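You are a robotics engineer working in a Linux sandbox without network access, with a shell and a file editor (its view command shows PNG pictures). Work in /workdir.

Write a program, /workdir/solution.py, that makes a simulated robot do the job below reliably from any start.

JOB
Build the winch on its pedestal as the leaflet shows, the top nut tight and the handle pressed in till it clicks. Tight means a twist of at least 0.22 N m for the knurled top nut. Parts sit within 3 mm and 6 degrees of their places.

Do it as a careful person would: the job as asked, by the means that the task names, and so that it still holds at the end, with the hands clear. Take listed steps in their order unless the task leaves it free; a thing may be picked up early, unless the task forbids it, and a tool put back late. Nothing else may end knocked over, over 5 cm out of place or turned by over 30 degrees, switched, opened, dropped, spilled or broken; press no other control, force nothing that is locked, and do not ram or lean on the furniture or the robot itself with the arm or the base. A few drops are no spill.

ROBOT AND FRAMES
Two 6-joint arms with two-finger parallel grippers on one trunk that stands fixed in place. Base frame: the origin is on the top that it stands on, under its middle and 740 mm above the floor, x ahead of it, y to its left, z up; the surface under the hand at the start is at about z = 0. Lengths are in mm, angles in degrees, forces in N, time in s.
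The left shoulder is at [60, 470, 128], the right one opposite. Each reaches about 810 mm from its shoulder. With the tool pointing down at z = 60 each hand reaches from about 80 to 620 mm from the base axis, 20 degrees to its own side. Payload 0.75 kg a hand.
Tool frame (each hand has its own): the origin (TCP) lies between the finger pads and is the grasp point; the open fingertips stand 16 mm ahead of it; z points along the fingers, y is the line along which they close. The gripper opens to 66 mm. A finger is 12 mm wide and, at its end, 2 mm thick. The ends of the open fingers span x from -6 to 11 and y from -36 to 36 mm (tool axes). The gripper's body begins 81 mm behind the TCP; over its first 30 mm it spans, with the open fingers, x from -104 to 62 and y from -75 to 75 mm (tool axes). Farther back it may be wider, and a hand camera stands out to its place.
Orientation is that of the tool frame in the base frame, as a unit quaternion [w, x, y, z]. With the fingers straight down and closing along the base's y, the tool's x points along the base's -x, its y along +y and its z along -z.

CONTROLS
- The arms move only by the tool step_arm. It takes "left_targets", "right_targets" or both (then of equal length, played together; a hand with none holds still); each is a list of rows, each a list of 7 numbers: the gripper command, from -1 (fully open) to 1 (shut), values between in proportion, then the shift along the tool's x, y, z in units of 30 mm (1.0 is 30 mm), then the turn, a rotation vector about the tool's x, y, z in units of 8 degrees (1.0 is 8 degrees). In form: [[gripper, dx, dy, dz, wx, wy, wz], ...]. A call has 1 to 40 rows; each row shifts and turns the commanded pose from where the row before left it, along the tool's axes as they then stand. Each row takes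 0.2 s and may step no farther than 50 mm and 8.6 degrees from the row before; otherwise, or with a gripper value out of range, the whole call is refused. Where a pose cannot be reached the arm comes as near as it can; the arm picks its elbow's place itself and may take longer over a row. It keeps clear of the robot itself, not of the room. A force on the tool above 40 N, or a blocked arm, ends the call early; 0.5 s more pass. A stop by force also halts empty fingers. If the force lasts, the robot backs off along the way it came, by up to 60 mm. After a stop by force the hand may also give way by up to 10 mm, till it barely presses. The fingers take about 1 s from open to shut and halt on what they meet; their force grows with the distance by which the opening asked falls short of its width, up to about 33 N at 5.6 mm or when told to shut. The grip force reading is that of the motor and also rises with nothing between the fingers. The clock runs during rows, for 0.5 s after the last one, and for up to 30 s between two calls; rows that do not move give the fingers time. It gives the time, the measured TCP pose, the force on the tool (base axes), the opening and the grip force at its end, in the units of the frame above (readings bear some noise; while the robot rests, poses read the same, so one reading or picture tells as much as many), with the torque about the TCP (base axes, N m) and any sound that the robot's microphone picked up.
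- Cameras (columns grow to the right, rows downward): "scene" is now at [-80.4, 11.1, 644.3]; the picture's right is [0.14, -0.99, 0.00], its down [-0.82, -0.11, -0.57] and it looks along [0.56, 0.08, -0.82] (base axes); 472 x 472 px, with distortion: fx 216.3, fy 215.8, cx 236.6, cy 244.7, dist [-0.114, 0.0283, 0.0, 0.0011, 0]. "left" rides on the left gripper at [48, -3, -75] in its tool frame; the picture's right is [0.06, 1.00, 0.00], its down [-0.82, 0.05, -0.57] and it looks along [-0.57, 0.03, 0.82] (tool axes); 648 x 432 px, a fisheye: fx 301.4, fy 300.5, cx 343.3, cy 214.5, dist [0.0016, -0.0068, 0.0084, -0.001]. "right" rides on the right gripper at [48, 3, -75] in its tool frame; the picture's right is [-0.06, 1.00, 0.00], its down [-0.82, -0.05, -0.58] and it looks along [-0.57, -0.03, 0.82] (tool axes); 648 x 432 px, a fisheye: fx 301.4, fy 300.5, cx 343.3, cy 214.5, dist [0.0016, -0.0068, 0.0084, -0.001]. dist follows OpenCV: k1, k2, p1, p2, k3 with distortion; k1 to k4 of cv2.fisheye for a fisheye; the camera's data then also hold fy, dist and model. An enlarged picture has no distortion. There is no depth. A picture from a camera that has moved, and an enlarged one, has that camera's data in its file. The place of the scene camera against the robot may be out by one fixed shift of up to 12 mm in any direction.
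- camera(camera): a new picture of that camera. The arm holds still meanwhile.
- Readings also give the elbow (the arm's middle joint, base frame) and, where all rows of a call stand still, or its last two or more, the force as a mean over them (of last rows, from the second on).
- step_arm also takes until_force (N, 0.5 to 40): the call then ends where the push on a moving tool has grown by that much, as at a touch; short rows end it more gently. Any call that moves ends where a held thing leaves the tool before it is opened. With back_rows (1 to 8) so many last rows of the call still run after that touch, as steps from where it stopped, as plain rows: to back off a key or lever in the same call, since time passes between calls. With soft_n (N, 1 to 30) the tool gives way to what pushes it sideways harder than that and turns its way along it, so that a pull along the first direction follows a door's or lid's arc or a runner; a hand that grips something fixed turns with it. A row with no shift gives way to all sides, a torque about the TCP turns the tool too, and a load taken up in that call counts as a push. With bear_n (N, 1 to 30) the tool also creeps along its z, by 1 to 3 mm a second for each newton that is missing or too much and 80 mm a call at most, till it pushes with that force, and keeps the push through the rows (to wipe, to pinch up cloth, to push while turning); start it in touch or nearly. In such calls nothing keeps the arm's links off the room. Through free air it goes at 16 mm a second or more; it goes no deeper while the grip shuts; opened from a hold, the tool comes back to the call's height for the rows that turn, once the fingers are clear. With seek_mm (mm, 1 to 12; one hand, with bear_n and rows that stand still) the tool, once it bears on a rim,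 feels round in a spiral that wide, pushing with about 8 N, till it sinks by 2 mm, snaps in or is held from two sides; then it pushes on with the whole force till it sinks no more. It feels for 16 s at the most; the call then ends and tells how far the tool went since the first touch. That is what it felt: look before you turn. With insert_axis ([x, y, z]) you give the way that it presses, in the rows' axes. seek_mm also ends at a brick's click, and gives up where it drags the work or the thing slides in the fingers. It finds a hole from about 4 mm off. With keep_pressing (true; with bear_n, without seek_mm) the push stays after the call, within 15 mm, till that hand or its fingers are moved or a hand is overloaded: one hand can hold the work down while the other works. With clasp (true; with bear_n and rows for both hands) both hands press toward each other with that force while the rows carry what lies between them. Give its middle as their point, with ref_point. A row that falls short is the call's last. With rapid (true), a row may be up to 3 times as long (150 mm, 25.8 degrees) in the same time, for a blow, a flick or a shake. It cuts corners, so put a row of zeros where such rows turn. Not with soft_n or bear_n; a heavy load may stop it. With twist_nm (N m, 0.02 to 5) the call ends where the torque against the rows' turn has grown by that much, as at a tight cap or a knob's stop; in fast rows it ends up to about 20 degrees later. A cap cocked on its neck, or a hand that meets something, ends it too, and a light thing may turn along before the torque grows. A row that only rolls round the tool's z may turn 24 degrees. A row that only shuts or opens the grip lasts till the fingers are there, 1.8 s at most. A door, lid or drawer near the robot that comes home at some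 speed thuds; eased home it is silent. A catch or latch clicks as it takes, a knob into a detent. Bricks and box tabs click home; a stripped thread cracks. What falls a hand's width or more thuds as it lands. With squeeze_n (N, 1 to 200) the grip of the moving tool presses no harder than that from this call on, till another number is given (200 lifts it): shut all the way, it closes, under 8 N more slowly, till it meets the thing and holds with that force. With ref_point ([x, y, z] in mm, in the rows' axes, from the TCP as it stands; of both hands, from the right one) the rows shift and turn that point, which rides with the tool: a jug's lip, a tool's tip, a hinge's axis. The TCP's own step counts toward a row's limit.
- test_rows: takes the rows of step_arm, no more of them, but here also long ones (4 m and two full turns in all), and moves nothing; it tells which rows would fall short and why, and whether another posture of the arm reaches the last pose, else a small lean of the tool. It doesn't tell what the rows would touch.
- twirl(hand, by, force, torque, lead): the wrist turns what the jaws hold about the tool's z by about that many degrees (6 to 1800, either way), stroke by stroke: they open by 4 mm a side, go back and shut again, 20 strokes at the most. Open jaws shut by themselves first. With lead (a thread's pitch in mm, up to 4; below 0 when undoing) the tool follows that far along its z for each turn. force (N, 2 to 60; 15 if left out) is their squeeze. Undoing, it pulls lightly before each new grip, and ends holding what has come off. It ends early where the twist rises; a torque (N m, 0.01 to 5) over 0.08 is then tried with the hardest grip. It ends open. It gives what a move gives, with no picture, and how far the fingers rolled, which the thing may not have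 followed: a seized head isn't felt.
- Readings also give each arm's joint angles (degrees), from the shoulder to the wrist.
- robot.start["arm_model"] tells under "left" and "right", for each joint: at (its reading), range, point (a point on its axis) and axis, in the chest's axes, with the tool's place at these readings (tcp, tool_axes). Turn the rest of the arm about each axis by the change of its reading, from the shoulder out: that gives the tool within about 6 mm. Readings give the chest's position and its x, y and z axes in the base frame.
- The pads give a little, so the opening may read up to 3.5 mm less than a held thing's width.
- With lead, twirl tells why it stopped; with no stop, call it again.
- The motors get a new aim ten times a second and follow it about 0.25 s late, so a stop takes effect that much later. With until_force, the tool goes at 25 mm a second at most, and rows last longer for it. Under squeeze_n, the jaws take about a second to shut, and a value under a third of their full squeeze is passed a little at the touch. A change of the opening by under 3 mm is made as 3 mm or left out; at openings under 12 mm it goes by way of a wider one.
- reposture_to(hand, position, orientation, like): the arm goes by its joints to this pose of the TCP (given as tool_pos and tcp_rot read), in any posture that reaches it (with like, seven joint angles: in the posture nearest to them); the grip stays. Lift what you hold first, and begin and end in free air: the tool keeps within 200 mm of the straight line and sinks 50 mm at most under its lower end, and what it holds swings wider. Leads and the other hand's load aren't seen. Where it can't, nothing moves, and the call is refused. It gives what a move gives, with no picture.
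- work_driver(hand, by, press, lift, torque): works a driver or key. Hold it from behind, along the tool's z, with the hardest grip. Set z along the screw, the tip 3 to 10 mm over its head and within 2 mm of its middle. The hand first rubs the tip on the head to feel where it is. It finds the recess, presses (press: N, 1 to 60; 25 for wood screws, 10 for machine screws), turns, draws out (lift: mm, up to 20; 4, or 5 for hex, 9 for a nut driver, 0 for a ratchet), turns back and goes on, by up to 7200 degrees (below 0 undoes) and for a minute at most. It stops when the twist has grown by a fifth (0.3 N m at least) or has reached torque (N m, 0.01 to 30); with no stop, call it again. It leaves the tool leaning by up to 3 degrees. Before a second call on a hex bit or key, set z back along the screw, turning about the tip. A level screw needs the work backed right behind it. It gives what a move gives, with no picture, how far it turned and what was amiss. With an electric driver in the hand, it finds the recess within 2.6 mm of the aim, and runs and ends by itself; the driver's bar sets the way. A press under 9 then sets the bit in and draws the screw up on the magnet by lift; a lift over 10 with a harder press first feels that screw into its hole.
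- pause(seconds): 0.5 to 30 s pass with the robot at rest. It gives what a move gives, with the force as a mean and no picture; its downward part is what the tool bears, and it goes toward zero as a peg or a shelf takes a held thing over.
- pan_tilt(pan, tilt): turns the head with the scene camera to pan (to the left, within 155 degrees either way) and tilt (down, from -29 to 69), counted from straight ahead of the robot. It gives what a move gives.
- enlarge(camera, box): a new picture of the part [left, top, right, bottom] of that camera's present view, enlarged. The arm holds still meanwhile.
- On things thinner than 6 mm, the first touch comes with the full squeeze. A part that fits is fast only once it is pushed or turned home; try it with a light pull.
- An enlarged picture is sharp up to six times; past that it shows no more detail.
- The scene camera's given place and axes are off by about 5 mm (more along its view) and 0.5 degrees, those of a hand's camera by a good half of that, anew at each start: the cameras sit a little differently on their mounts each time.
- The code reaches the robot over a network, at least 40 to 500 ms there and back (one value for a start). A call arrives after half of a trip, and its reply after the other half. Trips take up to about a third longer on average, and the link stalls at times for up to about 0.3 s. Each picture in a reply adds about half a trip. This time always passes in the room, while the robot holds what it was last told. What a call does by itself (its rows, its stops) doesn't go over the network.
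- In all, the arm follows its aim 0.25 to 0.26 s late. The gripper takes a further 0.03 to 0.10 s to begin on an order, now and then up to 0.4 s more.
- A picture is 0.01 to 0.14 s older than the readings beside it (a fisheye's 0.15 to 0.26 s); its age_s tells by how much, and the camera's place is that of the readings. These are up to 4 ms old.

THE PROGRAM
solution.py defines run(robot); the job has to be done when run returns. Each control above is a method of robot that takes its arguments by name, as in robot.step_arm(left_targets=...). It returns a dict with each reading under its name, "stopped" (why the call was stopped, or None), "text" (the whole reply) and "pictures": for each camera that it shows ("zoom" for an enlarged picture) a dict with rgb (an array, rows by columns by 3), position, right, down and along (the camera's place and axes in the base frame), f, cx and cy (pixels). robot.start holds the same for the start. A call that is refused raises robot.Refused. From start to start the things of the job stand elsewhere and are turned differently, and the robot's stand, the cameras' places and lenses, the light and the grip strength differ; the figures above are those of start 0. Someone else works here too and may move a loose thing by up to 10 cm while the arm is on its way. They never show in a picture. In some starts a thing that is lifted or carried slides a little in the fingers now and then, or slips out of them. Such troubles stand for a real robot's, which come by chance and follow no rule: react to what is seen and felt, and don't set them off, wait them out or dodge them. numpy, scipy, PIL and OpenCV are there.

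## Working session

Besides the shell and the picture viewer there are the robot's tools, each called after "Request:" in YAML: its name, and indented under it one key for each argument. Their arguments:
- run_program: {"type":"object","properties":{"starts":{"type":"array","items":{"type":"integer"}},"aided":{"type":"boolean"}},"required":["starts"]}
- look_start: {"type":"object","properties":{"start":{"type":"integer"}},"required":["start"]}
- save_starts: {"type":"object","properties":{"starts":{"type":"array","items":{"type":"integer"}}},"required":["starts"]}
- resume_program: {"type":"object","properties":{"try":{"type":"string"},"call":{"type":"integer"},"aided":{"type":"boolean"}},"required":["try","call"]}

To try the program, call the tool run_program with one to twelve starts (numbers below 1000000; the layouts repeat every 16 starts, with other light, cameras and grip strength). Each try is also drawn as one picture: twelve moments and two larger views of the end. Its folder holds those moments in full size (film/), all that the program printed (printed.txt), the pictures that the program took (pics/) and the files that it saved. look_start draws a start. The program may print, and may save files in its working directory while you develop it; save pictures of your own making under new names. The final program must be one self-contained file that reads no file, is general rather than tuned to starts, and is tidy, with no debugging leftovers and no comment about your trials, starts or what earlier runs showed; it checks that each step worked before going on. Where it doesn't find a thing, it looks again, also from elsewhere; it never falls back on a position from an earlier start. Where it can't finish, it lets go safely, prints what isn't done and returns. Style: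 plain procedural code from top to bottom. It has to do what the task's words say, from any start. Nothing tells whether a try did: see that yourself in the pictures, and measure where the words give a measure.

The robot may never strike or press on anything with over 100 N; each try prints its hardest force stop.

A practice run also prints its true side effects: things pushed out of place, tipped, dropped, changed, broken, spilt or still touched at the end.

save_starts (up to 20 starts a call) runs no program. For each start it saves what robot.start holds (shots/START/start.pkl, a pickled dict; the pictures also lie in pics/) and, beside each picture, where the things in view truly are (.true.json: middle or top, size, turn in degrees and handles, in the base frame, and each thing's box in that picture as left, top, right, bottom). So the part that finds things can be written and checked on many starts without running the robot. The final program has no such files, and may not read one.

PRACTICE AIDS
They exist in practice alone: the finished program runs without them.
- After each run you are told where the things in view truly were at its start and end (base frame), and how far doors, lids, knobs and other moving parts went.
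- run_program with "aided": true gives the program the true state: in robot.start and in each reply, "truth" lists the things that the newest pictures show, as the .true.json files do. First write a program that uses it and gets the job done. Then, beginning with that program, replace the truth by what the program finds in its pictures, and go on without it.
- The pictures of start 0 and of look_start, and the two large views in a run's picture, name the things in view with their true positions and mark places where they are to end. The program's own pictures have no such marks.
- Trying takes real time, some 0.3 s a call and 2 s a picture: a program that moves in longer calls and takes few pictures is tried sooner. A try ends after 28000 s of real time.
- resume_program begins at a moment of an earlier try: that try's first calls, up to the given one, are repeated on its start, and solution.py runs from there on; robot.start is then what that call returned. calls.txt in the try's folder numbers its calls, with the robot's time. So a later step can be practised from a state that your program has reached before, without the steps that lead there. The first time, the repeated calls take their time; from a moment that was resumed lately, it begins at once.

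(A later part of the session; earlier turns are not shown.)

```bash
cd /workdir && cat src/30_paths.py src/40_vision.py; cat dev/st.py; cat dev/lg.sh
```

```text
# ---------------------------------------------------------------- keeping clear
# An obstacle is an upright rounded block: x, y, turn, half length, half width, rounding, top.

def block(x, y, radius, top, turn=0, length=0, width=0):
    return [x, y, turn, length, width, radius, top]


def hand_balls(width):
    """Balls (x, y, z, radius) that stand for a gripper with its fingers this far apart."""
    balls = []
    for z in (16, 10, 3, -5, -14, -24, -34, -45):
        k = (16 - z) / 61
        for x in np.linspace(-2.5 - 23.5 * k, 8.5 + 20.5 * k, 3 + int(4 * k)):
            balls += [(x, s * (width / 2 + t), z, 0) for s in (-1, 1) for t in (0, 2.5 + 21.5 * k)]
    balls += [(x, s * (width / 2 + t), -58, 0) for x in (-19, 0, 19) for s in (-1, 1) for t in (0, 12, 24)]
    balls += [(x, y, z, 0) for x, z in ((19, -70), (0, -70), (-19, -70), (30, -94), (-30, -94))
              for y in np.linspace(-75, 75, 13)]
    balls += [(x, y, z, 0) for x, z in ((-87, -90), (-95, -93), (-104, -113), (-68, -130), (-70, -97), (-50, -100))
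              for y in (-22, -7, 7, 22)]
    balls += [(x, y, z, 0) for x, z in ((54, -70), (63, -83), (50, -93), (41, -80)) for y in (-11, 0, 11)]
    balls += [(0, y, -115, 33) for y in (-15, 15)] + [(0, 0, z, 36) for z in (-145, -175, -200, -225)]
    return np.array(balls, float)


def distances(balls, obstacles):
    """How far each ball is from the nearest obstacle."""
    o = np.array(obstacles, float).reshape(-1, 7)
    flat = balls.reshape(-1, 4)
    near = flat[:, 2] - flat[:, 3]
    for x, y, turn, length, width, radius, top in o:
        size = np.hypot(length, width) + radius + 80
        k = np.flatnonzero((abs(flat[:, 0] - x) < size) & (abs(flat[:, 1] - y) < size) & (flat[:, 2] < top + 80))
        local = abs((flat[k, :2] - (x, y)) @ about(2, turn)[:2, :2])
        side = norm(np.maximum(local - (length, width), 0), axis=1) - radius
        above = flat[k, 2] - top
        apart = np.where((side > 0) & (above > 0), np.hypot(side, above), np.maximum(side, above))
        near[k] = np.minimum(near[k], apart - flat[k, 3])
    return near.reshape(balls.shape[:-1])


def arm_balls(h, q, width, load=None):
    """The balls of a hand, of what it holds and of its forearm, at a stack of joint readings."""
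    own = hand_balls(width) if load is None else np.vstack([hand_balls(width), load])
    elbow, wrist, _ = chain(h, q + ARM[h]['errors'][:6])
    forearm = np.stack([elbow[:, :3, 3] * k + wrist[:, :3, 3] * (1 - k) for k in np.linspace(0.15, 1, 6)], 1)
    centres = np.concatenate([carry(hand_pose(h, q), own[:, :3]), forearm + ARM[h]['errors'][6:9]], 1)
    radii = np.broadcast_to(np.r_[own[:, 3], [42] * 6], centres.shape[:2])
    return np.dstack([centres, radii])


def present_balls(h):
    return arm_balls(h, ARM[h]['q'][None], ARM[h]['width'], ARM[h]['load'])[0]


def clearance(h, q, width, obstacles, load=None, tips=0, theirs=None):
    """The least distance of an arm from the obstacles, the top and the other arm, for a stack of joint readings.
    The fingers' ends count as so much (tips) farther off; theirs are the other arm's balls, if not its present ones."""
    q = np.atleast_2d(q)
    clear = np.full(len(q), -99.0)
    ok = joint_room(q) > -10
    if ok.any():
        balls = arm_balls(h, q[ok], width, load)
        apart = distances(balls, obstacles)
        own = hand_balls(width)
        apart[:, :len(own)] += tips * np.clip((own[:, 2] + 20) / 30, 0, 1)
        clear[ok] = apart.min(1)
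    theirs = present_balls(OTHER[h]) if theirs is None else theirs
    if ok.any() and len(theirs):
        theirs = np.vstack([theirs[theirs[:, 3] > 0], theirs[::3]])
        mine = np.concatenate([balls[:, ::3], balls[:, -12:]], 1)
        between = cdist(mine[..., :3].reshape(-1, 3), theirs[:, :3]) - theirs[:, 3] - mine[..., 3].reshape(-1, 1)
        clear[ok] = np.minimum(clear[ok], between.reshape(len(mine), -1).min(1) - 20)
    return clear


def risen(h, q, height):
    """A way straight up by this height, drawn in toward the shoulder where the arm's reach ends."""
    start = hand_pose(h, q)
    inward = SHOULDER[h][:2] - start[:2, 3]
    way, drawn = [], 0
    for up in np.arange(20, height + 10, 20):
        pulls = drawn + np.arange(0, 45, 4.0)
        x, y = np.outer(inward / norm(inward), pulls)
        options = joints_for(h, shift(x, y, up) @ start)
        good = (joint_room(options) > min(1, joint_room(q) - 1)) & (abs(options - q).max(1) < 90)
        if not good.any():
            break
        q, drawn = options[good.argmax()], pulls[good.argmax()]
        way.append(q)
    return way


def escape(h, q, obstacles):
    """A way from the joint readings q out into free air, each step toward the most room."""
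    arm = ARM[h]
    way, clear = [q], clearance(h, q, arm['width'], obstacles, arm['load'])[0]
    while clear < FREE_AIR + 4 and len(way) < 20:
        options = joints_for(h, shift(*ESCAPE_STEPS.T) @ hand_pose(h, way[-1]))
        good = (joint_room(options) > min(1, joint_room(q) - 1)) & (abs(options - way[-1]).max(1) < 25)
        clears = np.where(good, clearance(h, options, arm['width'], obstacles, arm['load']), -99)
        best = (clears + 0.25 * ESCAPE_STEPS[:, 2]).argmax()
        if clears[best] < clear - 0.5:
            break
        way.append(options[best])
        clear = clears[best]
    return way


def through(knots):
    return [q for a, b in zip(knots, knots[1:]) for q in np.linspace(a, b, 3 + int(abs(b - a).max() / 2.5))[1:]]


def detour(h, ends, clear_of, wanted):
    """The shortest way between two postures that keeps a wanted clearance, by way of a posture round about each:
    for choice one straight above it. None if there is none."""
    random, knots, costs = np.random.default_rng(0), [], []
    for q in ends:
        above = np.array([q] + risen(h, q, 320)[1::2])
        around = above[random.integers(len(above), size=70)]
        around = around + random.normal(size=(70, 6)) * np.linspace(3, 35, 70)[:, None]
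        options = np.vstack([above, np.clip(around, JOINT_RANGE[0] + 5, JOINT_RANGE[1] - 5)])
        good = (clear_of(options) >= wanted) & (joint_room(options) > min(1, joint_room(q) - 1))
        knots.append(options[good])
        costs.append((norm(options - q, axis=1) + 50 * (np.arange(len(options)) >= len(above)))[good])
    cost = costs[0][:, None] + cdist(*knots) + costs[1]
    for attempt in range(120 if cost.size else 0):
        i, j = np.unravel_index(cost.argmin(), cost.shape)
        if np.isinf(cost[i, j]):
            break
        stops = [ends[0], knots[0][i], knots[1][j], ends[1]]
        for leg, blocked in ((0, np.s_[i]), (2, np.s_[:, j]), (1, np.s_[i, j])):
            if clear_of(through(stops[leg:leg + 2])).min() < wanted:
                cost[blocked] = np.inf
                break
        else:
            return through(stops)
    return None


def route(h, goal, obstacles):
    """A clear way to the joint readings goal: straight, or else out into free air, round about and in again."""
    arm = ARM[h]

    def clear_of(way):
        return clearance(h, np.array(way), arm['width'], obstacles, arm['load'])
    way = through([arm['q'], goal])
    hands = hand_pose(h, np.array(way))[:, :3, 3]
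    wanted = [clear_of(q) - 2 + 0.25 * norm(hands - hand_pose(h, q)[:3, 3], axis=1) for q in (arm['q'], goal)]
    if (clear_of(way) > np.minimum(FREE_AIR, np.min(wanted, 0))).all():
        return way
    out, back = escape(h, arm['q'], obstacles), escape(h, goal, obstacles)
    for wanted in (FREE_AIR, 14):
        way = detour(h, (out[-1], back[-1]), clear_of, min(wanted, clear_of([out[-1], back[-1]]).min() - 2))
        if way:
            return out[1:] + way + back[-2::-1]
    raise Trouble('no clear way for the %s arm' % h)


def travel(h, goal):
    """Takes an arm through free air to the joint readings goal."""
    arm = ARM[h]
    if arm['adrift']:
        reposture(h, arm['aim'])
    stopped = follow(h, route(h, goal, all_obstacles()), 0.7 if arm['load'] is not None else 1.0, 3)
    if stopped:
        raise Trouble('the %s arm was stopped on its way: %s' % (h, stopped))


def park(h):
    if abs(ARM[h]['q'] - PARK_POSTURE).max() > 5:
        travel(h, PARK_POSTURE)


# ---------------------------------------------------------------- cameras

def given_pose(picture):
    m = shift(*picture['position'])
    u, _, v = np.linalg.svd(np.array([picture['right'], picture['down'], picture['along']], float).T)
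    m[:3, :3] = u @ v
    return m


def project(picture, points):
    """The pixels of points given in the camera's own frame."""
    x, y, z = points[..., 0], points[..., 1], points[..., 2]
    k = picture.get('dist')
    if picture.get('model') == 'fisheye':
        r = np.hypot(x, y) + 1e-9
        angle = np.arctan2(r, z)
        scale = angle * np.polyval([k[3], k[2], k[1], k[0], 1], angle ** 2) / r
        u, v = x * scale, y * scale
    else:
        u, v = x / np.maximum(z, 1e-3), y / np.maximum(z, 1e-3)
        if k is not None:
            r2 = np.minimum(u * u + v * v, 4)
            scale = np.polyval([k[4], k[1], k[0], 1], r2)
            u, v = (u * scale + 2 * k[2] * u * v + k[3] * (r2 + 2 * u * u),
                    v * scale + 2 * k[3] * u * v + k[2] * (r2 + 2 * v * v))
    return np.stack([picture['f'] * u + picture['cx'], picture.get('fy', picture['f']) * v + picture['cy']], -1)


def pixels(picture, points):
    """The pixels of points of the room."""
    return project(picture, carry(inv(picture['pose']), points))


def snap(camera, points=None, margin=10):
    """A new picture; with points (in the camera's own frame), an enlarged one that takes them in."""
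    if points is None:
        reply = JOB['robot'].camera(camera=camera)
    else:
        whole = JOB['lens'][camera]
        size = np.array(whole['rgb'].shape[1::-1])
        spots = np.clip(project(whole, np.asarray(points, float)), 0, size)
        half = np.clip(np.ptp(spots, axis=0).max() / 2 + margin, 40, size.min() / 2)
        middle = np.clip((spots.min(0) + spots.max(0)) / 2, half, size - half)
        reply = JOB['robot'].enlarge(camera=camera, box=[int(v) for v in np.r_[middle - half, middle + half]])
    picture = dict(next(iter(reply['pictures'].values())), camera=camera)
    if camera in ARM:
        picture.update(q=ARM[camera]['q'], width=ARM[camera]['width'], pose=camera_pose(camera, ARM[camera]['q']))
    else:
        picture['pose'] = given_pose(picture)
    note_picture(picture, reply)  #D
    return picture


def sample(image, spots):
    spots = spots.astype(np.float32)
    return cv2.remap(image, spots[..., 0], spots[..., 1], cv2.INTER_LINEAR, borderMode=cv2.BORDER_REPLICATE)


def tones(picture):
    """Log brightness and two colour differences, in which an edge is as strong in shade as in light."""
    if 'tones' not in picture:
        level = np.log(cv2.GaussianBlur(picture['rgb'].astype(np.float32), (0, 0), 1.0) + 4) / 2
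        red, green, blue = np.moveaxis(level, 2, 0)
        picture['tones'] = np.dstack([level.mean(2), 1.5 * (red - green), green - blue])
    return picture['tones']


def grain(picture):
    """How strong an edge the picture's grain alone may make at each pixel."""
    if 'grain' not in picture:
        rough = np.uint8(np.minimum(4000 * norm(cv2.Laplacian(tones(picture), -1), axis=2), 255))
        picture['grain'] = np.float32(cv2.medianBlur(rough, 31) * 1.15 / 4000)
    return picture['grain']


# ---------------------------------------------------------------- fitting a thing's edges to pictures
# Edges are rows of a point and the direction of the edge there, in the thing's own frame.

def circle(radius, z, centre=(0, 0), count=40):
    a = (np.arange(count) + 0.5) * 2 * np.pi / count
    return np.c_[centre[0] + radius * np.cos(a), centre[1] + radius * np.sin(a), np.full(count, z),
                 -np.sin(a), np.cos(a), np.zeros(count)]


def segment(a, b, count=8):
    a, b = np.array(a, float), np.array(b, float)
    return np.c_[a + (np.arange(count)[:, None] + 0.5) / count * (b - a), np.tile((b - a) / norm(b - a), (count, 1))]


def polygon(corners, z, spacing=1.5):
    corners = np.c_[corners, np.full(len(corners), z)]
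    return np.vstack([segment(a, b, 1 + int(norm(b - a) / spacing)) for a, b in zip(corners, np.roll(corners, -1, 0))])


def flanks(low, high, eye, count=10):
    """The two outlines, seen from the eye, of an upright cylinder or cone between two circles (radius, height)."""
    (r0, z0), (r1, z1) = low, high
    at_eye = r0 + (r1 - r0) * (eye[2] - z0) / (z1 - z0)
    spread = np.degrees(np.arccos(np.clip(at_eye / (norm(eye[:2]) + 1e-9), -1, 1)))
    ways = [about(2, heading(eye) + s * spread)[:2, 0] for s in (-1, 1)]
    return np.vstack([segment([*r0 * way, z0], [*r1 * way, z1], count) for way in ways])


def behind(points, eye, radius, low, high, centre=(0, 0)):
    """Which points an upright cylinder hides from the eye."""
    ray, start = eye - points[:, :3], points[:, :2] - centre
    a, b = (ray[:, :2] ** 2).sum(1) + 1e-9, (start * ray[:, :2]).sum(1)
    square = b * b - a * ((start ** 2).sum(1) - radius ** 2)
    root = np.sqrt(np.maximum(square, 0))
    levels = np.sort((np.array([low, high]) - points[:, 2:3]) / (ray[:, 2:] + 1e-9), axis=1)
    enter = np.maximum(np.maximum((-b - root) / a, levels[:, 0]), 0)
    return (square > 0) & (np.minimum(np.minimum((root - b) / a, levels[:, 1]), 1) > enter)


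def edge_pixels(picture, seen, edges):
    """Where edges lie in a picture, and their normals; seen is the thing's pose in the camera's frame."""
    spots = project(picture, carry(seen, edges[:, :3]))
    along = project(picture, carry(seen, edges[:, :3] + 0.1 * edges[:, 3:6])) - spots
    along /= norm(along, axis=1, keepdims=True) + 1e-12
    return spots, along[:, ::-1] * [-1, 1]


def uncovered(picture, spots, border=4):
    """Which pixels lie in the picture and are not behind the camera's own fingers."""
    height, width = picture['rgb'].shape[:2]
    inside = ((spots > border) & (spots < (width - border - 1, height - border - 1))).all(-1)
    if 'fingers' not in picture:
        picture['fingers'] = finger_mask(picture)
    return inside & (picture['fingers'][np.clip(spots[..., 1], 0, height - 1).astype(int),
                                        np.clip(spots[..., 0], 0, width - 1).astype(int)] == 0)


def nearest_edges(picture, spots, normals, reach):
    """How far along each normal the likeliest edge of the picture lies, and its strength."""
    steps = np.arange(-reach - 2, reach + 3.0)
    across = spots[:, None] + steps[:, None] * normals[:, None]
    strip = sum(sample(tones(picture), across + k * normals[:, None, ::-1] * [-1, 1]) for k in (-2, 0, 2)) / 3
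    slope = norm(strip[:, 2:] - strip[:, :-2], axis=2) / 2
    peaks = (slope[:, 1:-1] >= slope[:, 2:]) & (slope[:, 1:-1] > slope[:, :-2])
    score = peaks * np.sqrt(slope[:, 1:-1]) * np.exp(-(steps[2:-2] / reach) ** 2)
    rows, best = np.arange(len(spots)), score.argmax(1) + 1
    before, top, after = slope[rows, best - 1], slope[rows, best], slope[rows, best + 1]
    offset = steps[best + 1] + np.clip(0.5 * (before - after) / (before - 2 * top + after - 1e-12), -0.5, 0.5)
    return offset, top * (score.max(1) > 0)


def fit_edges(pictures, edges_from, seen_in, x, spread, reaches=(10, 6, 4, 3), prior=None):
    """Fits the numbers x so that a thing's edges lie on those of the pictures. seen_in(x, picture) is the thing's
    pose in the camera's frame, edges_from(eye, picture) its visible edges, spread how far x may be from the prior.
    Returns x, the share of the visible edges that were met, their number, and what the pictures tell about x."""
    x = np.array(x, float)
    prior = x.copy() if prior is None else prior
    stiffness = np.diag(1 / np.asarray(spread, float) ** 2)
    for reach in reaches:
        misses, effects, firm, count = [np.zeros(0)], [np.zeros((0, len(x)))], [np.zeros(0, bool)], 0
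        for picture in pictures:
            seen = seen_in(x, picture)
            edges = edges_from(inv(seen)[:3, 3], picture)
            spots, normals = edge_pixels(picture, seen, edges)
            keep = uncovered(picture, spots)
            if not keep.any():
                continue
            edges, spots, normals = edges[keep], spots[keep], normals[keep]
            offset, strength = nearest_edges(picture, spots, normals, reach)
            points = edges[:, :3]
            effect = slopes(lambda y: (project(picture, carry(seen_in(y, picture), points)) * normals).sum(1), x)[1]
            misses.append(-offset[strength > FAINTEST_EDGE])
            effects.append(effect[strength > FAINTEST_EDGE])
            firm.append((strength > sample(grain(picture), spots[None])[0])[strength > FAINTEST_EDGE])
            count += len(edges)
        miss, effect, change = np.concatenate(misses), np.vstack(effects), np.zeros(len(x))
        for scale in np.linspace(reach / 2, reach / 5, 8):
            weight = 1 / (1 + ((miss + effect @ change) / scale) ** 2) ** 2
            told = effect.T @ (effect * weight[:, None])
            change = -np.linalg.solve(told + stiffness, effect.T @ (weight * miss) + stiffness @ (x - prior))
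        x += change
    met = (abs(miss + effect @ change) < 1.2) & np.concatenate(firm)
    return x, met.sum() / max(count, 1), count, told


def ridges_of(picture, shrink):
    """How much each pixel of a shrunken picture stands out as an edge, for eight directions."""
    if shrink not in picture:
        small = cv2.resize(tones(picture), None, fx=1 / shrink, fy=1 / shrink, interpolation=cv2.INTER_AREA)
        small = cv2.GaussianBlur(small, (0, 0), 1.0)
        free = uncovered(picture, (np.dstack(np.meshgrid(*map(np.arange, small.shape[1::-1]))) + 0.5) * shrink)
        gx, gy = cv2.Sobel(small, -1, 1, 0) / 8, cv2.Sobel(small, -1, 0, 1) / 8
        picture[shrink] = []
        for a in np.arange(8) * np.pi / 8:
            ridge = norm(gx * np.float32(np.cos(a)) + gy * np.float32(np.sin(a)), axis=2)
            ridge /= ridge + 0.02
            picture[shrink].append(np.pad((ridge - cv2.GaussianBlur(ridge, (0, 0), 6)) * free, 70))
    return picture[shrink]


def match_map(picture, seen, edges, reach):
    """How well a thing's edges, at this pose in the camera's frame, match a picture when they are slid by up to reach
    pixels: a square map of the slides, and how many pixels its cells are wide."""
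    shrink = round(max(1.0, reach / 30), 1)
    ridges, r = ridges_of(picture, shrink), int(reach / shrink) + 1
    spots, normals = edge_pixels(picture, seen, edges)
    match = np.zeros((2 * r + 1, 2 * r + 1), np.float32)
    corners = np.round((spots + 0.5) / shrink - 0.5).astype(int) + 70 - r
    for (u, v), k in zip(corners, np.round(heading(normals) / 22.5).astype(int) % 8):
        if 0 <= u < ridges[k].shape[1] - 2 * r and 0 <= v < ridges[k].shape[0] - 2 * r:
            match += ridges[k][v:v + 2 * r + 1, u:u + 2 * r + 1]
    return match / max(len(edges), 1), shrink


def match_poses(picture, seen, edges, cell):
    """How well a thing's edges match a picture, blurred to cells of so many pixels, at some poses near the first."""
    shrink = round(max(1.0, cell), 1)
    spots = (project(picture, carry(seen, edges[:, :3])) + 0.5) / shrink + 69.5
    ways = np.round(heading(edge_pixels(picture, seen[0], edges)[1]) / 22.5).astype(int) % 8
    ridges = ridges_of(picture, shrink)
    return sum(sample(ridges[k], spots[:, ways == k]).sum(1) for k in set(ways)) / max(len(edges), 1)


def slide_to_match(picture, guesses, edges, reach):
    """Of some guesses at a thing's pose in the camera's frame, the one that matches the picture best when it is
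    slid by up to reach pixels. Returns its index and the slide."""
    maps, shrinks = zip(*[match_map(picture, seen, edges, reach) for seen in guesses])
    index, v, u = np.unravel_index(np.argmax(maps), np.shape(maps))
    return index, (np.array([u, v]) - len(maps[0]) // 2) * shrinks[0]


"""exec this, then load(run,start,name): offline planning state"""
import sys,os,glob,pickle; sys.path.insert(0,'/workdir/dev')
os.makedirs('/tmp/off',exist_ok=True); os.chdir('/tmp/off')
import lib; from lib import *
def load(run,start,name):
    A,J,t=pickle.load(open('/workdir/runs/%03d_start%s/%s.pkl'%(run,start,name),'rb'))
    ARM.clear(); ARM.update(A); JOB.clear(); JOB.update(J); patch(); return t
def patch():
    JOB.setdefault('margin',4); JOB.setdefault('mishaps',(Trouble,))
    for k in('feared','absent','tried'): JOB.setdefault(k,[])
    for t in JOB['things']:
        t['step']=next((s for s in STEPS if s==t.get('step')),None)
def things(kind): return [t for t in JOB['things'] if t['kind']==kind]
def plan_picture(extra=(),name='/workdir/v/a.png',s=1.2):
    im=np.full((int(900*s),int(1300*s),3),255,np.uint8)
    P=lambda p:np.c_[(700-p[:,1])*s,(800-p[:,0])*s].astype(np.int32)
    for b in sorted(list(all_obstacles())+list(extra),key=lambda b:b[6]):
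        x,y,turn,l,w,r,top=b
        rim=circle(max(r,.1),0,count=24)[:,:3]; rim+=np.sign(rim)*(l,w,0)
        c=int(max(0,230-top*1.1)); q=P(carry(shift(x,y,0)@about(2,turn),rim))
        cv2.fillConvexPoly(im,q,(c,c,255) if any(b is u for u in JOB['unknown']) else (c,c,c)); cv2.polylines(im,[q],True,(0,0,0))
    for t in JOB['things']:
        if t['state']=='loose': cv2.putText(im,t['kind'],tuple(map(int,P(t['pose'][None,:3,3])[0]+(8,-8))),0,0.5,(200,0,0),1,cv2.LINE_AA)
    cv2.imwrite(name,im)
RUNOF={0:40,1:39,2:38,3:38,4:40,5:39,6:40,7:40,8:40,9:40,10:40,11:40,12:41,13:41,14:41,15:41}
def at_step(n,k,keep=None):
    """layout n as it would be before step k; keep: index among things of the part that is to remain loose"""
    load(RUNOF[n],n,'step00'); JOB['tried']=[]; JOB.setdefault('not there',[])
    for h in HANDS: ARM[h].update(q=PARK_POSTURE.copy(),aim=PARK_POSTURE.copy(),width=66)
    for s in STEPS[:k]:
        t=[t for i,t in enumerate(JOB['things']) if t['kind']==s['kind'] and t['state']=='loose' and i!=keep][0]
        t.update(pose=seat_of(s)@shift(0,0,-6*(s['kind']=='nut')),state='built',step=s)
def views_of(run,n,name='views'):
    V,T=pickle.load(open('/workdir/runs/%03d_start%d/%s.pkl'%(run,n,name),'rb')); return V
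#!/bin/sh
# lg.sh RUN START FROM TO [all]   (at most 70 lines)
f=/workdir/runs/$(printf %03d $1)_start$2/log.txt
if [ -z "$5" ]; then X="guess|sight|\] arm |  press|  slide|measure|  push|stops so far|at grip|\] over|\] find"; else X="guess|sight|\] arm |stops so far"; fi
grep '^\[' $f | grep -v -E "$X" | awk -v a=$3 -v b=$4 '{s=$0; sub(/^\[ */,"",s); split(s,p," "); if (p[1]+0>=a && p[1]+0<=b) print}' | cut -c1-170 | head -${N:-70}
```

```bash
cd /workdir && cp -r src /tmp/src_ctx14_a && cat src/70_plan.py; grep -h -E "  push" runs/048_start48/log.txt | cut -c1-170 | head -20
```

```text
# ---------------------------------------------------------------- choosing grips

def grip_pose(kind, lean, turn, side=0, lying=False):
    """The hand's pose in a part's frame: the camera side toward the heading turn, the fingers leaning that way, and
    the middle of as much pad as reaches over the part on the part's axis. The handle's bar may be taken from a side.
    A lying part is taken farther down its length, and with the fingers' ends no deeper than its underside."""
    hand = about(1, -lean) @ about(0, 180)
    if kind == 'drum':
        return shift(0, 0, 59) @ about(2, turn) @ hand @ shift(-3, 0, -7)
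    if kind == 'knob':
        return shift(KNOB, 0, 74) @ about(2, turn) @ hand @ shift(-3, 0, -9.5)
    u, v = combined(np.linspace(0, 1, 21), np.linspace(0, 1, 33))
    pad = np.c_[(1 - u) * (1 - v), u * (1 - v), u * v, (1 - u) * v] @ PAD
    pad = carry(hand, np.insert(pad, 1, 0, axis=1))
    lowest, bite = pad[:, 2].min(), min(height_of(kind) - 2, 19) if lying else KINDS[kind]['bite']
    middle = np.average(pad[:, 0], weights=(pad[:, 2] < lowest + bite) * (1 - v))
    if lying:
        deepest = (pad[:, 0] * np.sign(lean)).max() - (3 if kind == 'pawl' else radius_of(kind) - 1)
        middle = np.sign(lean) * max(middle * np.sign(lean), deepest)
    top = shift(*grip_point(kind))
    if kind == 'handle':
        top = top @ about(1, -4.5) @ about(0, side) @ shift(0, 0, 6.5)
    return top @ about(2, turn) @ shift(-middle, 0, -bite - lowest) @ hand


def new_grip(kind, at, width, dislike, skews=(0,), draw=None):
    """A grip: the hand's pose on the part, the part's width there, how much less it is liked than the best, and by how
    much the part may lie askew to it, for the shutting fingers to turn. The fingers give so much when they let go, and
    come and go from above, or else along themselves, draw times as far."""
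    return dict(grip=at, width=width, opening=min(width + 11 + max(skews) / 6, 66), dislike=dislike, skews=skews,
                give=30 if kind == 'handle' else 10, draw=draw or {'drum': 1.5, 'handle': 1}.get(kind))


def grips_for(kind, leans=None):
    """The grips with which a kind of part is put in."""
    shape = KINDS[kind]
    leans = leans or shape['leans']
    grips = [new_grip(kind, grip_pose(kind, lean, turn, side), BAR_THICKNESS if side else shape['width'],
                      leans.index(lean) * min(0.5, 4 / len(leans)), draw=(kind == 'handle') / np.cos(np.radians(lean)))
             for lean in leans for turn in shape.get('turns', (0,))
             for side in ((0, 90, -90) if kind == 'handle' else (0,))]
    if kind == 'handle':
        hand, knob = hand_balls(shape['width'] + 11), part_balls(kind)[-6:]
        grips = [grip for grip in grips
                 if (cdist(knob[:, :3], carry(grip['grip'], hand[:, :3])) - hand[:, 3]).min() > 25]
    return grips


def grips_lying(kind, leans):
    """The grips for a part that has toppled."""
    shape = KINDS[kind]
    skews = (0, -4, 4, -8, 8, -12, 12, -16, 16) if kind == 'pawl' else (0, -3, 3)
    return [new_grip(kind, grip_pose(kind, lean, turn, lying=True), shape['width'], 0, skews, 1)
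            for lean in leans for turn in shape.get('turns', (0,))]


def grips_endwise(kind):
    """The grips that take a toppled part by its two ends; a small one also with the very corners of the fingers."""
    spots = ((-3, 0), (0.5, 0), (-1, 4), (-1, -4)) if kind in ('pin', 'pawl') else ((radius_of(kind) - 10, 0),)
    hand = about(1, -90) @ about(2, -90) @ shift(-3, 0, -16)
    length = height_of(kind)
    return [new_grip(kind, about(2, turn) @ shift(x, y, length / 2) @ hand, length, 2 + 4 * (k > 0), draw=1)
            for turn in (range(0, 360, 15) if KINDS[kind].get('alike') == 360 else (0,))
            for k, (x, y) in enumerate(spots) if length < 40]


def grips_inverted(kind):
    """The grips for a part that lies upside down: across it, or across its wall where it is too wide."""
    shape = KINDS[kind]
    aside, deeper, width = shape.get('wall', (0, 0, shape['width']))
    return [new_grip(kind, upturned(kind) @ shift(0, side * aside, -deeper) @ grip_pose(kind, lean, turn),
                     width, abs(lean) / 15, draw=1)
            for lean in (0, 15, -15, 30, -30) for turn in shape.get('turns', (0,))
            for side in ((1, -1) if aside else (1,))]


def grips_to_move(kind, at):
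    """The grips with which a kind of part can be carried from this pose to a better place."""
    if inverted(kind, at):
        return grips_inverted(kind)
    if toppled(kind, at) and kind != 'drum':
        shaft = [new_grip(kind, shift(4 * np.sign(lean), 0, -down) @ grip_pose(kind, lean, 0, lying=True),
                          16, 2, draw=1)
                 for lean in (60, -60, 90, -90, 120, -120) for down in (35, 65) if kind == 'spindle']
        return grips_lying(kind, RIGHTING_LEANS + (75, -75, 90, -90, 105, -105)) + grips_endwise(kind) + shaft
    grips = grips_for(kind, None if kind == 'drum' else ALL_LEANS)
    if kind == 'gear':
        return [dict(grip, skews=(0, -7.5, 7.5)) for grip in grips]
    if kind == 'pawl':
        grips += [new_grip(kind, shift(-3, 0, 0) @ grip_pose(kind, lean, turn), 8, 1 + abs(lean) / 20,
                           (0, -15, 15, -30, 30))
                  for lean in ALL_LEANS for turn in (0, 180)]
    if kind == 'handle':
        grips += [new_grip(kind, grip_pose('knob', lean, side * (90 + askew)), 30, 2)
                  for lean in range(-135, 136, 15) for side in (-1, 1) for askew in (0, -15, 15, -30, 30)]
    return grips


def disliked(h, grip):
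    """How much less a grip is liked than the best, the more so for having failed at this step."""
    failures = sum(h == plan['hand'] and np.allclose(grip['grip'], plan['grip']) for plan in JOB['tried'])
    return grip['dislike'] + 6 * failures


def backed_off(grip, hand, distance):
    """A gripping pose drawn back along the way by which the fingers come and go."""
    return hand @ shift(0, 0, -distance * grip['draw']) if grip['draw'] else shift(0, 0, distance) @ hand


def lift_for(kind):
    return {'spindle': 55, 'handle': 35}.get(kind, 25)


def ease(h, hands, width, obstacles, theirs=()):
    """How well an arm does at each row of hand poses: by the clearance and the joints' room, or below zero."""
    q = joints_for(h, hands)
    room = np.minimum(joint_room(q), (q[..., 2] - 22) / 2).min(1)
    score = np.full(len(q), -99.0)
    ok = (np.nan_to_num(room, nan=-1) > 2) & (np.ptp(q, axis=1).max(1) < 90)
    if ok.any():
        clear = clearance(h, q[ok].reshape(-1, 6), width, obstacles, tips=4, theirs=theirs).reshape(ok.sum(), -1).min(1)
        merit = np.minimum(clear, 12) + np.interp(room[ok], (2, 6, 20), (0, 2.5, 5))
        score[ok] = np.where(clear > JOB['margin'], merit, clear - 50)
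    return score


def less(score, dislike):
    """Scores lowered, yet so that what can be done stays above zero."""
    return np.where(score > 0, np.maximum(score - dislike, 0.1), score)


def best_of(plans):
    return max(filter(None, plans), key=lambda plan: plan['score'], default=None)


def gripping(thing, at, grip):
    """The hand's pose for a grip on a part at this pose, raised a little where the fingers' ends would meet what the
    part lies on."""
    hands = at @ grip['grip']
    ends = carry(hands, hand_balls(grip['opening'])[:12, :3])
    apart = distances(np.insert(ends, 3, 0, axis=-1), all_obstacles(thing)).min(-1)
    return shift(0, 0, np.clip(0.5 - apart, 0, 2 if toppled(thing['kind'], at.reshape(-1, 4, 4)[0]) else 4)) @ hands


def pick_option(h, thing, at, grip):
    """The best way to take a part that lies at this pose with a given grip: the score, and the turn into a like
    pose that the part has to be given in thought."""
    kind = thing['kind']
    turns, skews = combined(like_turns(kind, 10), grip['skews'])
    spins = about(2, turns + skews)
    if toppled(kind, at) and kind in EITHER_WAY_UP:
        spins, skews = np.vstack([spins, upturned(kind) @ spins]), np.tile(skews, 2)
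    hands = gripping(thing, at @ spins, grip)
    way = [backed_off(grip, hands, d) for d in (0, 15, 35)] + [shift(0, 0, lift_for(kind)) @ hands]
    score = ease(h, np.stack(way, 1), grip['opening'], all_obstacles(thing))
    score = less(score, abs(skews) / 12 + 8 * abs(hands[:, 2, 1]))
    return score.max(), spins[score.argmax()]


def built(kind):
    """The topmost part of a kind on the pedestal."""
    things = [thing for thing in [JOB['base']] + JOB['things'] if thing['kind'] == kind and thing['state'] == 'built']
    return max(things, key=lambda thing: thing['pose'][2, 3])


def seat_of(step):
    x, y, z, turn = step['seat']
    return built(step['on'])['pose'] @ shift(x, y, z) @ about(2, turn)


def press_option(h, thing, at, holder_q):
    """The best pose, and its score, in which an arm's shut fingers stand on the head of the handle at this pose
    while the other arm holds its bar."""
    leans, turns = combined((0, 15, -15, 30, -30, 42), np.arange(0, 360, 20))
    head = at @ shift(0, 0, height_of('handle'))
    hands = head @ about(2, turns) @ about(1, -leans) @ about(0, 180) @ shift(-3, 0, -16)
    obstacles = all_obstacles(thing) + [b for b in part_blocks('handle', at) if norm(b[:2] - at[:2, 3]) > 40]
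    score = ease(h, np.stack([shift(0, 0, z) @ hands for z in (0, 30)], 1), 0, obstacles,
                 arm_balls(OTHER[h], holder_q[None], 20)[0]) - abs(leans) / 8
    return score.max(), hands[score.argmax()]


def place_option(h, thing, step, grip):
    """The best way to put a part in with a given grip: the score, the turn on its seat, and how high to let go."""
    kind = thing['kind']
    obstacles = all_obstacles(thing)
    spins = np.arange(-180, 180, 15) if kind == 'handle' else like_turns(kind)
    seats = seat_of(step) @ about(2, spins)
    hands = seats @ grip['grip']
    score, release = np.full(len(hands), -99.0), np.zeros(len(hands))
    for height in step['release']:
        todo = np.flatnonzero(score < 0)
        if len(todo):
            heights = np.linspace(height, step['clear'] + 14, 2 + int(step['clear'] / 30))
            way = [shift(0, 0, z) @ hands[todo] for z in heights]
            way.append(backed_off(grip, way[0], 30))
            score[todo] = ease(h, np.stack(way, 1), grip['width'] + grip['give'] - 4, obstacles)
            release[todo] = height
    for k in np.flatnonzero(score > 0) if kind == 'handle' else ():
        pressing = press_option(OTHER[h], thing, seats[k], joints_for(h, hands[k]))[0]
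        score[k] = max(score[k] + pressing - abs(spins[k]) / 30, 1) if pressing > 0 else -1
    score = less(score, 0.2 * release)
    return score.max(), spins[score.argmax()], release[score.argmax()]


def place_options(thing, step):
    """All the ways in which a hand can put a part in."""
    options = []
    for h, grip in itertools.product(HANDS, grips_for(thing['kind'])):
        score, spin, release = place_option(h, thing, step, grip)
        if score > 0:
            options.append(dict(grip, hand=h, score=score - disliked(h, grip), seat_spin=spin, release=release))
    return options


def direct_plan(thing, at, places):
    """The best way to take a part from this pose and put it in with one and the same grip."""
    picks = [(place, *pick_option(place['hand'], thing, at, place)) for place in places]
    return best_of(dict(place, thing=thing, score=place['score'] + score, ease=score, spin=spin)
                   for place, score, spin in picks if score > 0)


def takings_of(thing):
    """All the ways in which a hand can take a part from where it lies, the best first."""
    picks = [(h, grip, *pick_option(h, thing, thing['pose'], grip))
             for grip in grips_to_move(thing['kind'], thing['pose']) for h in HANDS]
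    return sorted((dict(grip, thing=thing, hand=h, spin=spin, ease=score, score=score - disliked(h, grip))
                   for h, grip, score, spin in picks if score > 0), key=lambda taking: -taking['score'])


def free_places(thing, upright):
    """Resting poses for a part in the open, upright or as it lies, those within easy reach of both hands first."""
    kind, at = thing['kind'], thing['pose']
    rests = about(2, np.arange(0, KINDS[kind].get('alike', 1), 45))
    if kind == 'handle':
        rests = np.vstack([rests @ shift(-BALANCE, 0, 16) @ about(0, roll)
                           for roll in (90, -90) if roll * at[2, 1] > -45])
    elif not upright:
        lying = squared(kind, at) if toppled(kind, at) else about(1, 90)
        rests = grounded(kind, about(2, np.arange(0, 360, 45)) @ shift(*-carry(lying, middle_of(kind))) @ lying)
    x, y, way = combined(range(140, 520, 25), range(-300, 480, 25), range(len(rests)))
    poses, balls = shift(x, y, 0) @ rests[way], part_balls(kind)[::2]
    high = np.insert(carry(shift(0, 0, 1e4) @ poses, balls[:, :3]), 3, balls[:, 3], axis=2)
    free = distances(high, [b[:6] + [2e4] for b in all_obstacles(thing)]).min(1)
    merit = np.minimum(free, 70) - 0.25 * np.max([norm(np.c_[x, y] - SHOULDER[h][:2], axis=1) for h in HANDS], 0)
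    order, chosen = np.argsort(-merit, kind='stable'), []
    for k in order[free[order] > 12]:
        if all(np.hypot(x[k] - x[j], y[k] - y[j]) > 45 or way[k] != way[j] for j in chosen):
            chosen.append(k)
        if len(chosen) >= 25 * len(rests):
            break
    return poses[chosen]


def relay_plan(thing, places, least, upright=True):
    """The best way to set a part down in the open, where a hand can take it again and bring it to one of some places,
    if any are given; both times with some least ease."""
    takings, plans = [taking for taking in takings_of(thing) if taking['ease'] > least], []
    for at in free_places(thing, upright) if takings else ():
        onward = direct_plan(thing, at, places) if places else dict(score=0, ease=99)
        for taking in takings if onward and onward['ease'] > least else ():
            score, spin = pick_option(taking['hand'], thing, at, dict(taking, skews=(0,)) if upright else taking)
            if score > 0:
                plans.append(dict(taking, score=2 * taking['score'] + score + onward['score'], relay=at @ spin))
                break
        if len(plans) >= 8:
            break
    return best_of(plans)


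def turnover_plan(thing):
    """The best way to turn a part over: one hand holds it out, the other takes it from behind and sets it down."""
    kind, obstacles, plans = thing['kind'], all_obstacles(thing), []
    x, z, way, lean, spin = combined((260, 340), (300, 380), (-30, 0, 30), (65, 90, 115), range(0, 360, 30))

    def ease_at(h, grip, poses):
        way = [poses @ grip['grip'] @ shift(0, 0, -back) for back in (0, 45)]
        return ease(h, np.stack(way, 1), grip['opening'], obstacles)

    def fingers(grip):
        return carry(grip['grip'], hand_balls(grip['opening'])[:, :3])
    onwards = [dict(grip, grip=about(2, turn) @ grip['grip'], draw=1, spin=np.eye(4))
               for grip in grips_for(kind, (0, 15, -15)) for turn in like_turns(kind, 45)]
    for taking in takings_of(thing):
        h = taking['hand']
        meetings = shift(x, 0, z) @ about(2, way + 90 * TURN_SIGN[h]) @ about(1, lean) @ about(2, spin)
        giving = ease_at(h, taking, meetings)
        best = np.argsort(-giving)[:60]
        for onward in onwards:
            room = cdist(fingers(taking), fingers(onward)).min()
            score = np.minimum(giving[best], ease_at(OTHER[h], onward, meetings[best])) if room > 12 else np.zeros(1)
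            if score.max() > 0:
                plans.append(dict(taking, score=taking['score'] + score.max() + min(room, 20) / 2, onward=onward,
                                  meeting=meetings[best[score.argmax()]]))
        if len(plans) >= 20:
            break
    plan = best_of(plans)
    for at in free_places(thing, True) if plan else ():
        score, spin = pick_option(OTHER[plan['hand']], thing, at, plan['onward'])
        if score > 8:
            return dict(plan, relay=at @ spin)
    return None


def unblocking_plan(thing):
    """The best way to set aside a loose part that keeps the hands from this one."""
    plans, points = [], carry(thing['pose'], part_balls(thing['kind'])[:, :3])
    for other in JOB['things']:
        near = cdist(points, carry(other['pose'], part_balls(other['kind'])[:, :3])).min() < 60
        if near and other is not thing and other['state'] == 'loose':
            other['state'] = 'lost'
            freed = takings_of(thing)
            other['state'] = 'loose'
            plans.append(freed and relay_plan(other, None, 0, other['kind'] != 'spindle'))
    return best_of(plans)


def stroke_plan(thing, angle):
    """The grip with which a built part can be turned farthest toward an angle in one stroke, and how far."""
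    kind, plans = thing['kind'], []
    spins = np.sign(angle) * np.arange(0, 360, 10)
    wanted = int(np.ceil(min(abs(angle), 130) / 10))
    for h, grip in itertools.product(HANDS, grips_for(kind)[:1 if kind == 'drum' else None]):
        hands = thing['pose'] @ about(2, spins) @ grip['grip']
        score = ease(h, np.stack([hands, backed_off(grip, hands, 30)], 1), grip['opening'], all_obstacles(thing))
        q = joints_for(h, hands)
        score[(abs(q - np.roll(q, 1, 0)).max(1) > 28) | (abs(q[:, 5]) > 160)] = -1
        for start in range(36 if kind in ('drum', 'nut') else 1):
            ahead = np.minimum.accumulate(np.roll(score, -start)[:wanted + 1])
            count = (ahead > 0).sum() - 1
            if count > 0:
                plans.append(dict(grip, hand=h, score=3 * count + ahead[count] - disliked(h, grip),
                                  spin=about(2, spins[start]), angle=np.sign(angle) * min(abs(angle), 10 * count)))
    if not plans:
        raise Trouble('no way to turn the %s' % kind)
    return best_of(plans)


[2481 1239 p235]   push 4 [ 0.11  0.74 12.37] [2.7 3.7 1.2] [ 0.3 -0.2 -2.1] [ 0.16 -0.13  0.45]
[2482 1240 p235]   push 8 [-0.11  1.31  7.55] [2.2 5.4 1. ] [ 1.6  0.5 -1.5] [ 0.16 -0.13  0.55]
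[2483 1240 p235]   push 12 [-0.48  0.87  6.44] [2.6 4.5 2.5] [ 0.7  0.1 -1.6] [ 0.16 -0.13  0.55]
[2485 1241 p235]   push 16 [-0.43  0.83  6.18] [1.4 3.1 3.1] [ 0.5 -1.1 -2.1] [ 0.16 -0.13  0.45]
[2486 1241 p235]   push 20 [-0.64  0.92  5.43] [0.7 3.8 3.8] [ 0.   0.7 -1.9] [0.15 0.13 0.39]
[2487 1242 p235]   push 24 [-0.78  0.81  5.17] [1.3 3.7 4.9] [ 0.9 -0.9 -3.5] [0.05 0.03 0.08]
[2488 1242 p235]   push 28 [-1.09  0.3   4.82] [1.3 4.3 6.1] [ 0.  -1.5 -2.3] [ 0.07 -0.15 -0.13]
[2489 1243 p235]   push 32 [-1.22  0.23  4.41] [2.2 4.1 7.2] [ 1.3 -0.6 -3.3] [ 0.07 -0.25 -0.54]
[2491 1243 p235]   push 36 [-1.01  0.06  4.37] [1.5 4.7 7.6] [ 0.8 -1.9 -3.3] [-0.13 -0.06 -1.09]
[2492 1244 p235]   push 40 [-0.87  0.35  4.12] [1.3 2.5 9.9] [ 1.3 -1.  -2.9] [-0.15  0.11 -1.21]
[2493 1245 p235]   push 44 [-1.17  0.02  4.07] [ 0.2  2.2 10.3] [ 1.  -0.1 -2.9] [-0.15  0.11 -1.21]
[2494 1245 p235]   push 48 [-0.92  0.8   4.11] [ 1.3  2.1 11.3] [ 1.4 -0.6 -2.5] [-0.15  0.11 -1.21]
[2495 1246 p235]   push 52 [-1.13  1.06  4.06] [ 0.2  1.5 12.6] [-0.2 -0.8 -2.5] [-0.15  0.11 -1.32]
[2496 1246 p235]   push 56 [-1.14  1.32  4.  ] [ 1.5  0.9 13.5] [ 0.  -1.  -2.1] [-0.15  0.11 -1.32]
[2498 1247 p235]   push 60 [-1.2   1.3   4.04] [ 0.5  2.  14. ] [ 0.5 -0.6 -2.2] [-0.04  0.11 -1.31]
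[2499 1247 p235]   push 64 [-1.32  1.52  4.07] [ 0.9  1.6 16. ] [ 0.  -0.5 -2.9] [-0.04  0.11 -1.31]
[2500 1248 p235]   push 68 [-1.03  2.5   3.8 ] [-0.3  1.8 17.9] [ 0.1 -1.8 -3.2] [-0.04  0.11 -1.42]
[2501 1248 p235]   push 72 [-0.93  2.78  3.82] [ 0.9  2.3 19.5] [ 1.5 -0.4 -3.9] [-0.04  0.11 -1.42]
[2502 1249 p235]   push 76 [-0.67  3.39  3.92] [ 1.4  2.4 19.9] [ 1.1 -0.9 -2.8] [-0.04  0.11 -1.42]
[2503 1250 p235]   push 80 [-0.6   4.57  3.86] [ 0.6  2.8 23.3] [ 0.5 -0.7 -2.6] [-0.04  0.11 -1.42]
```

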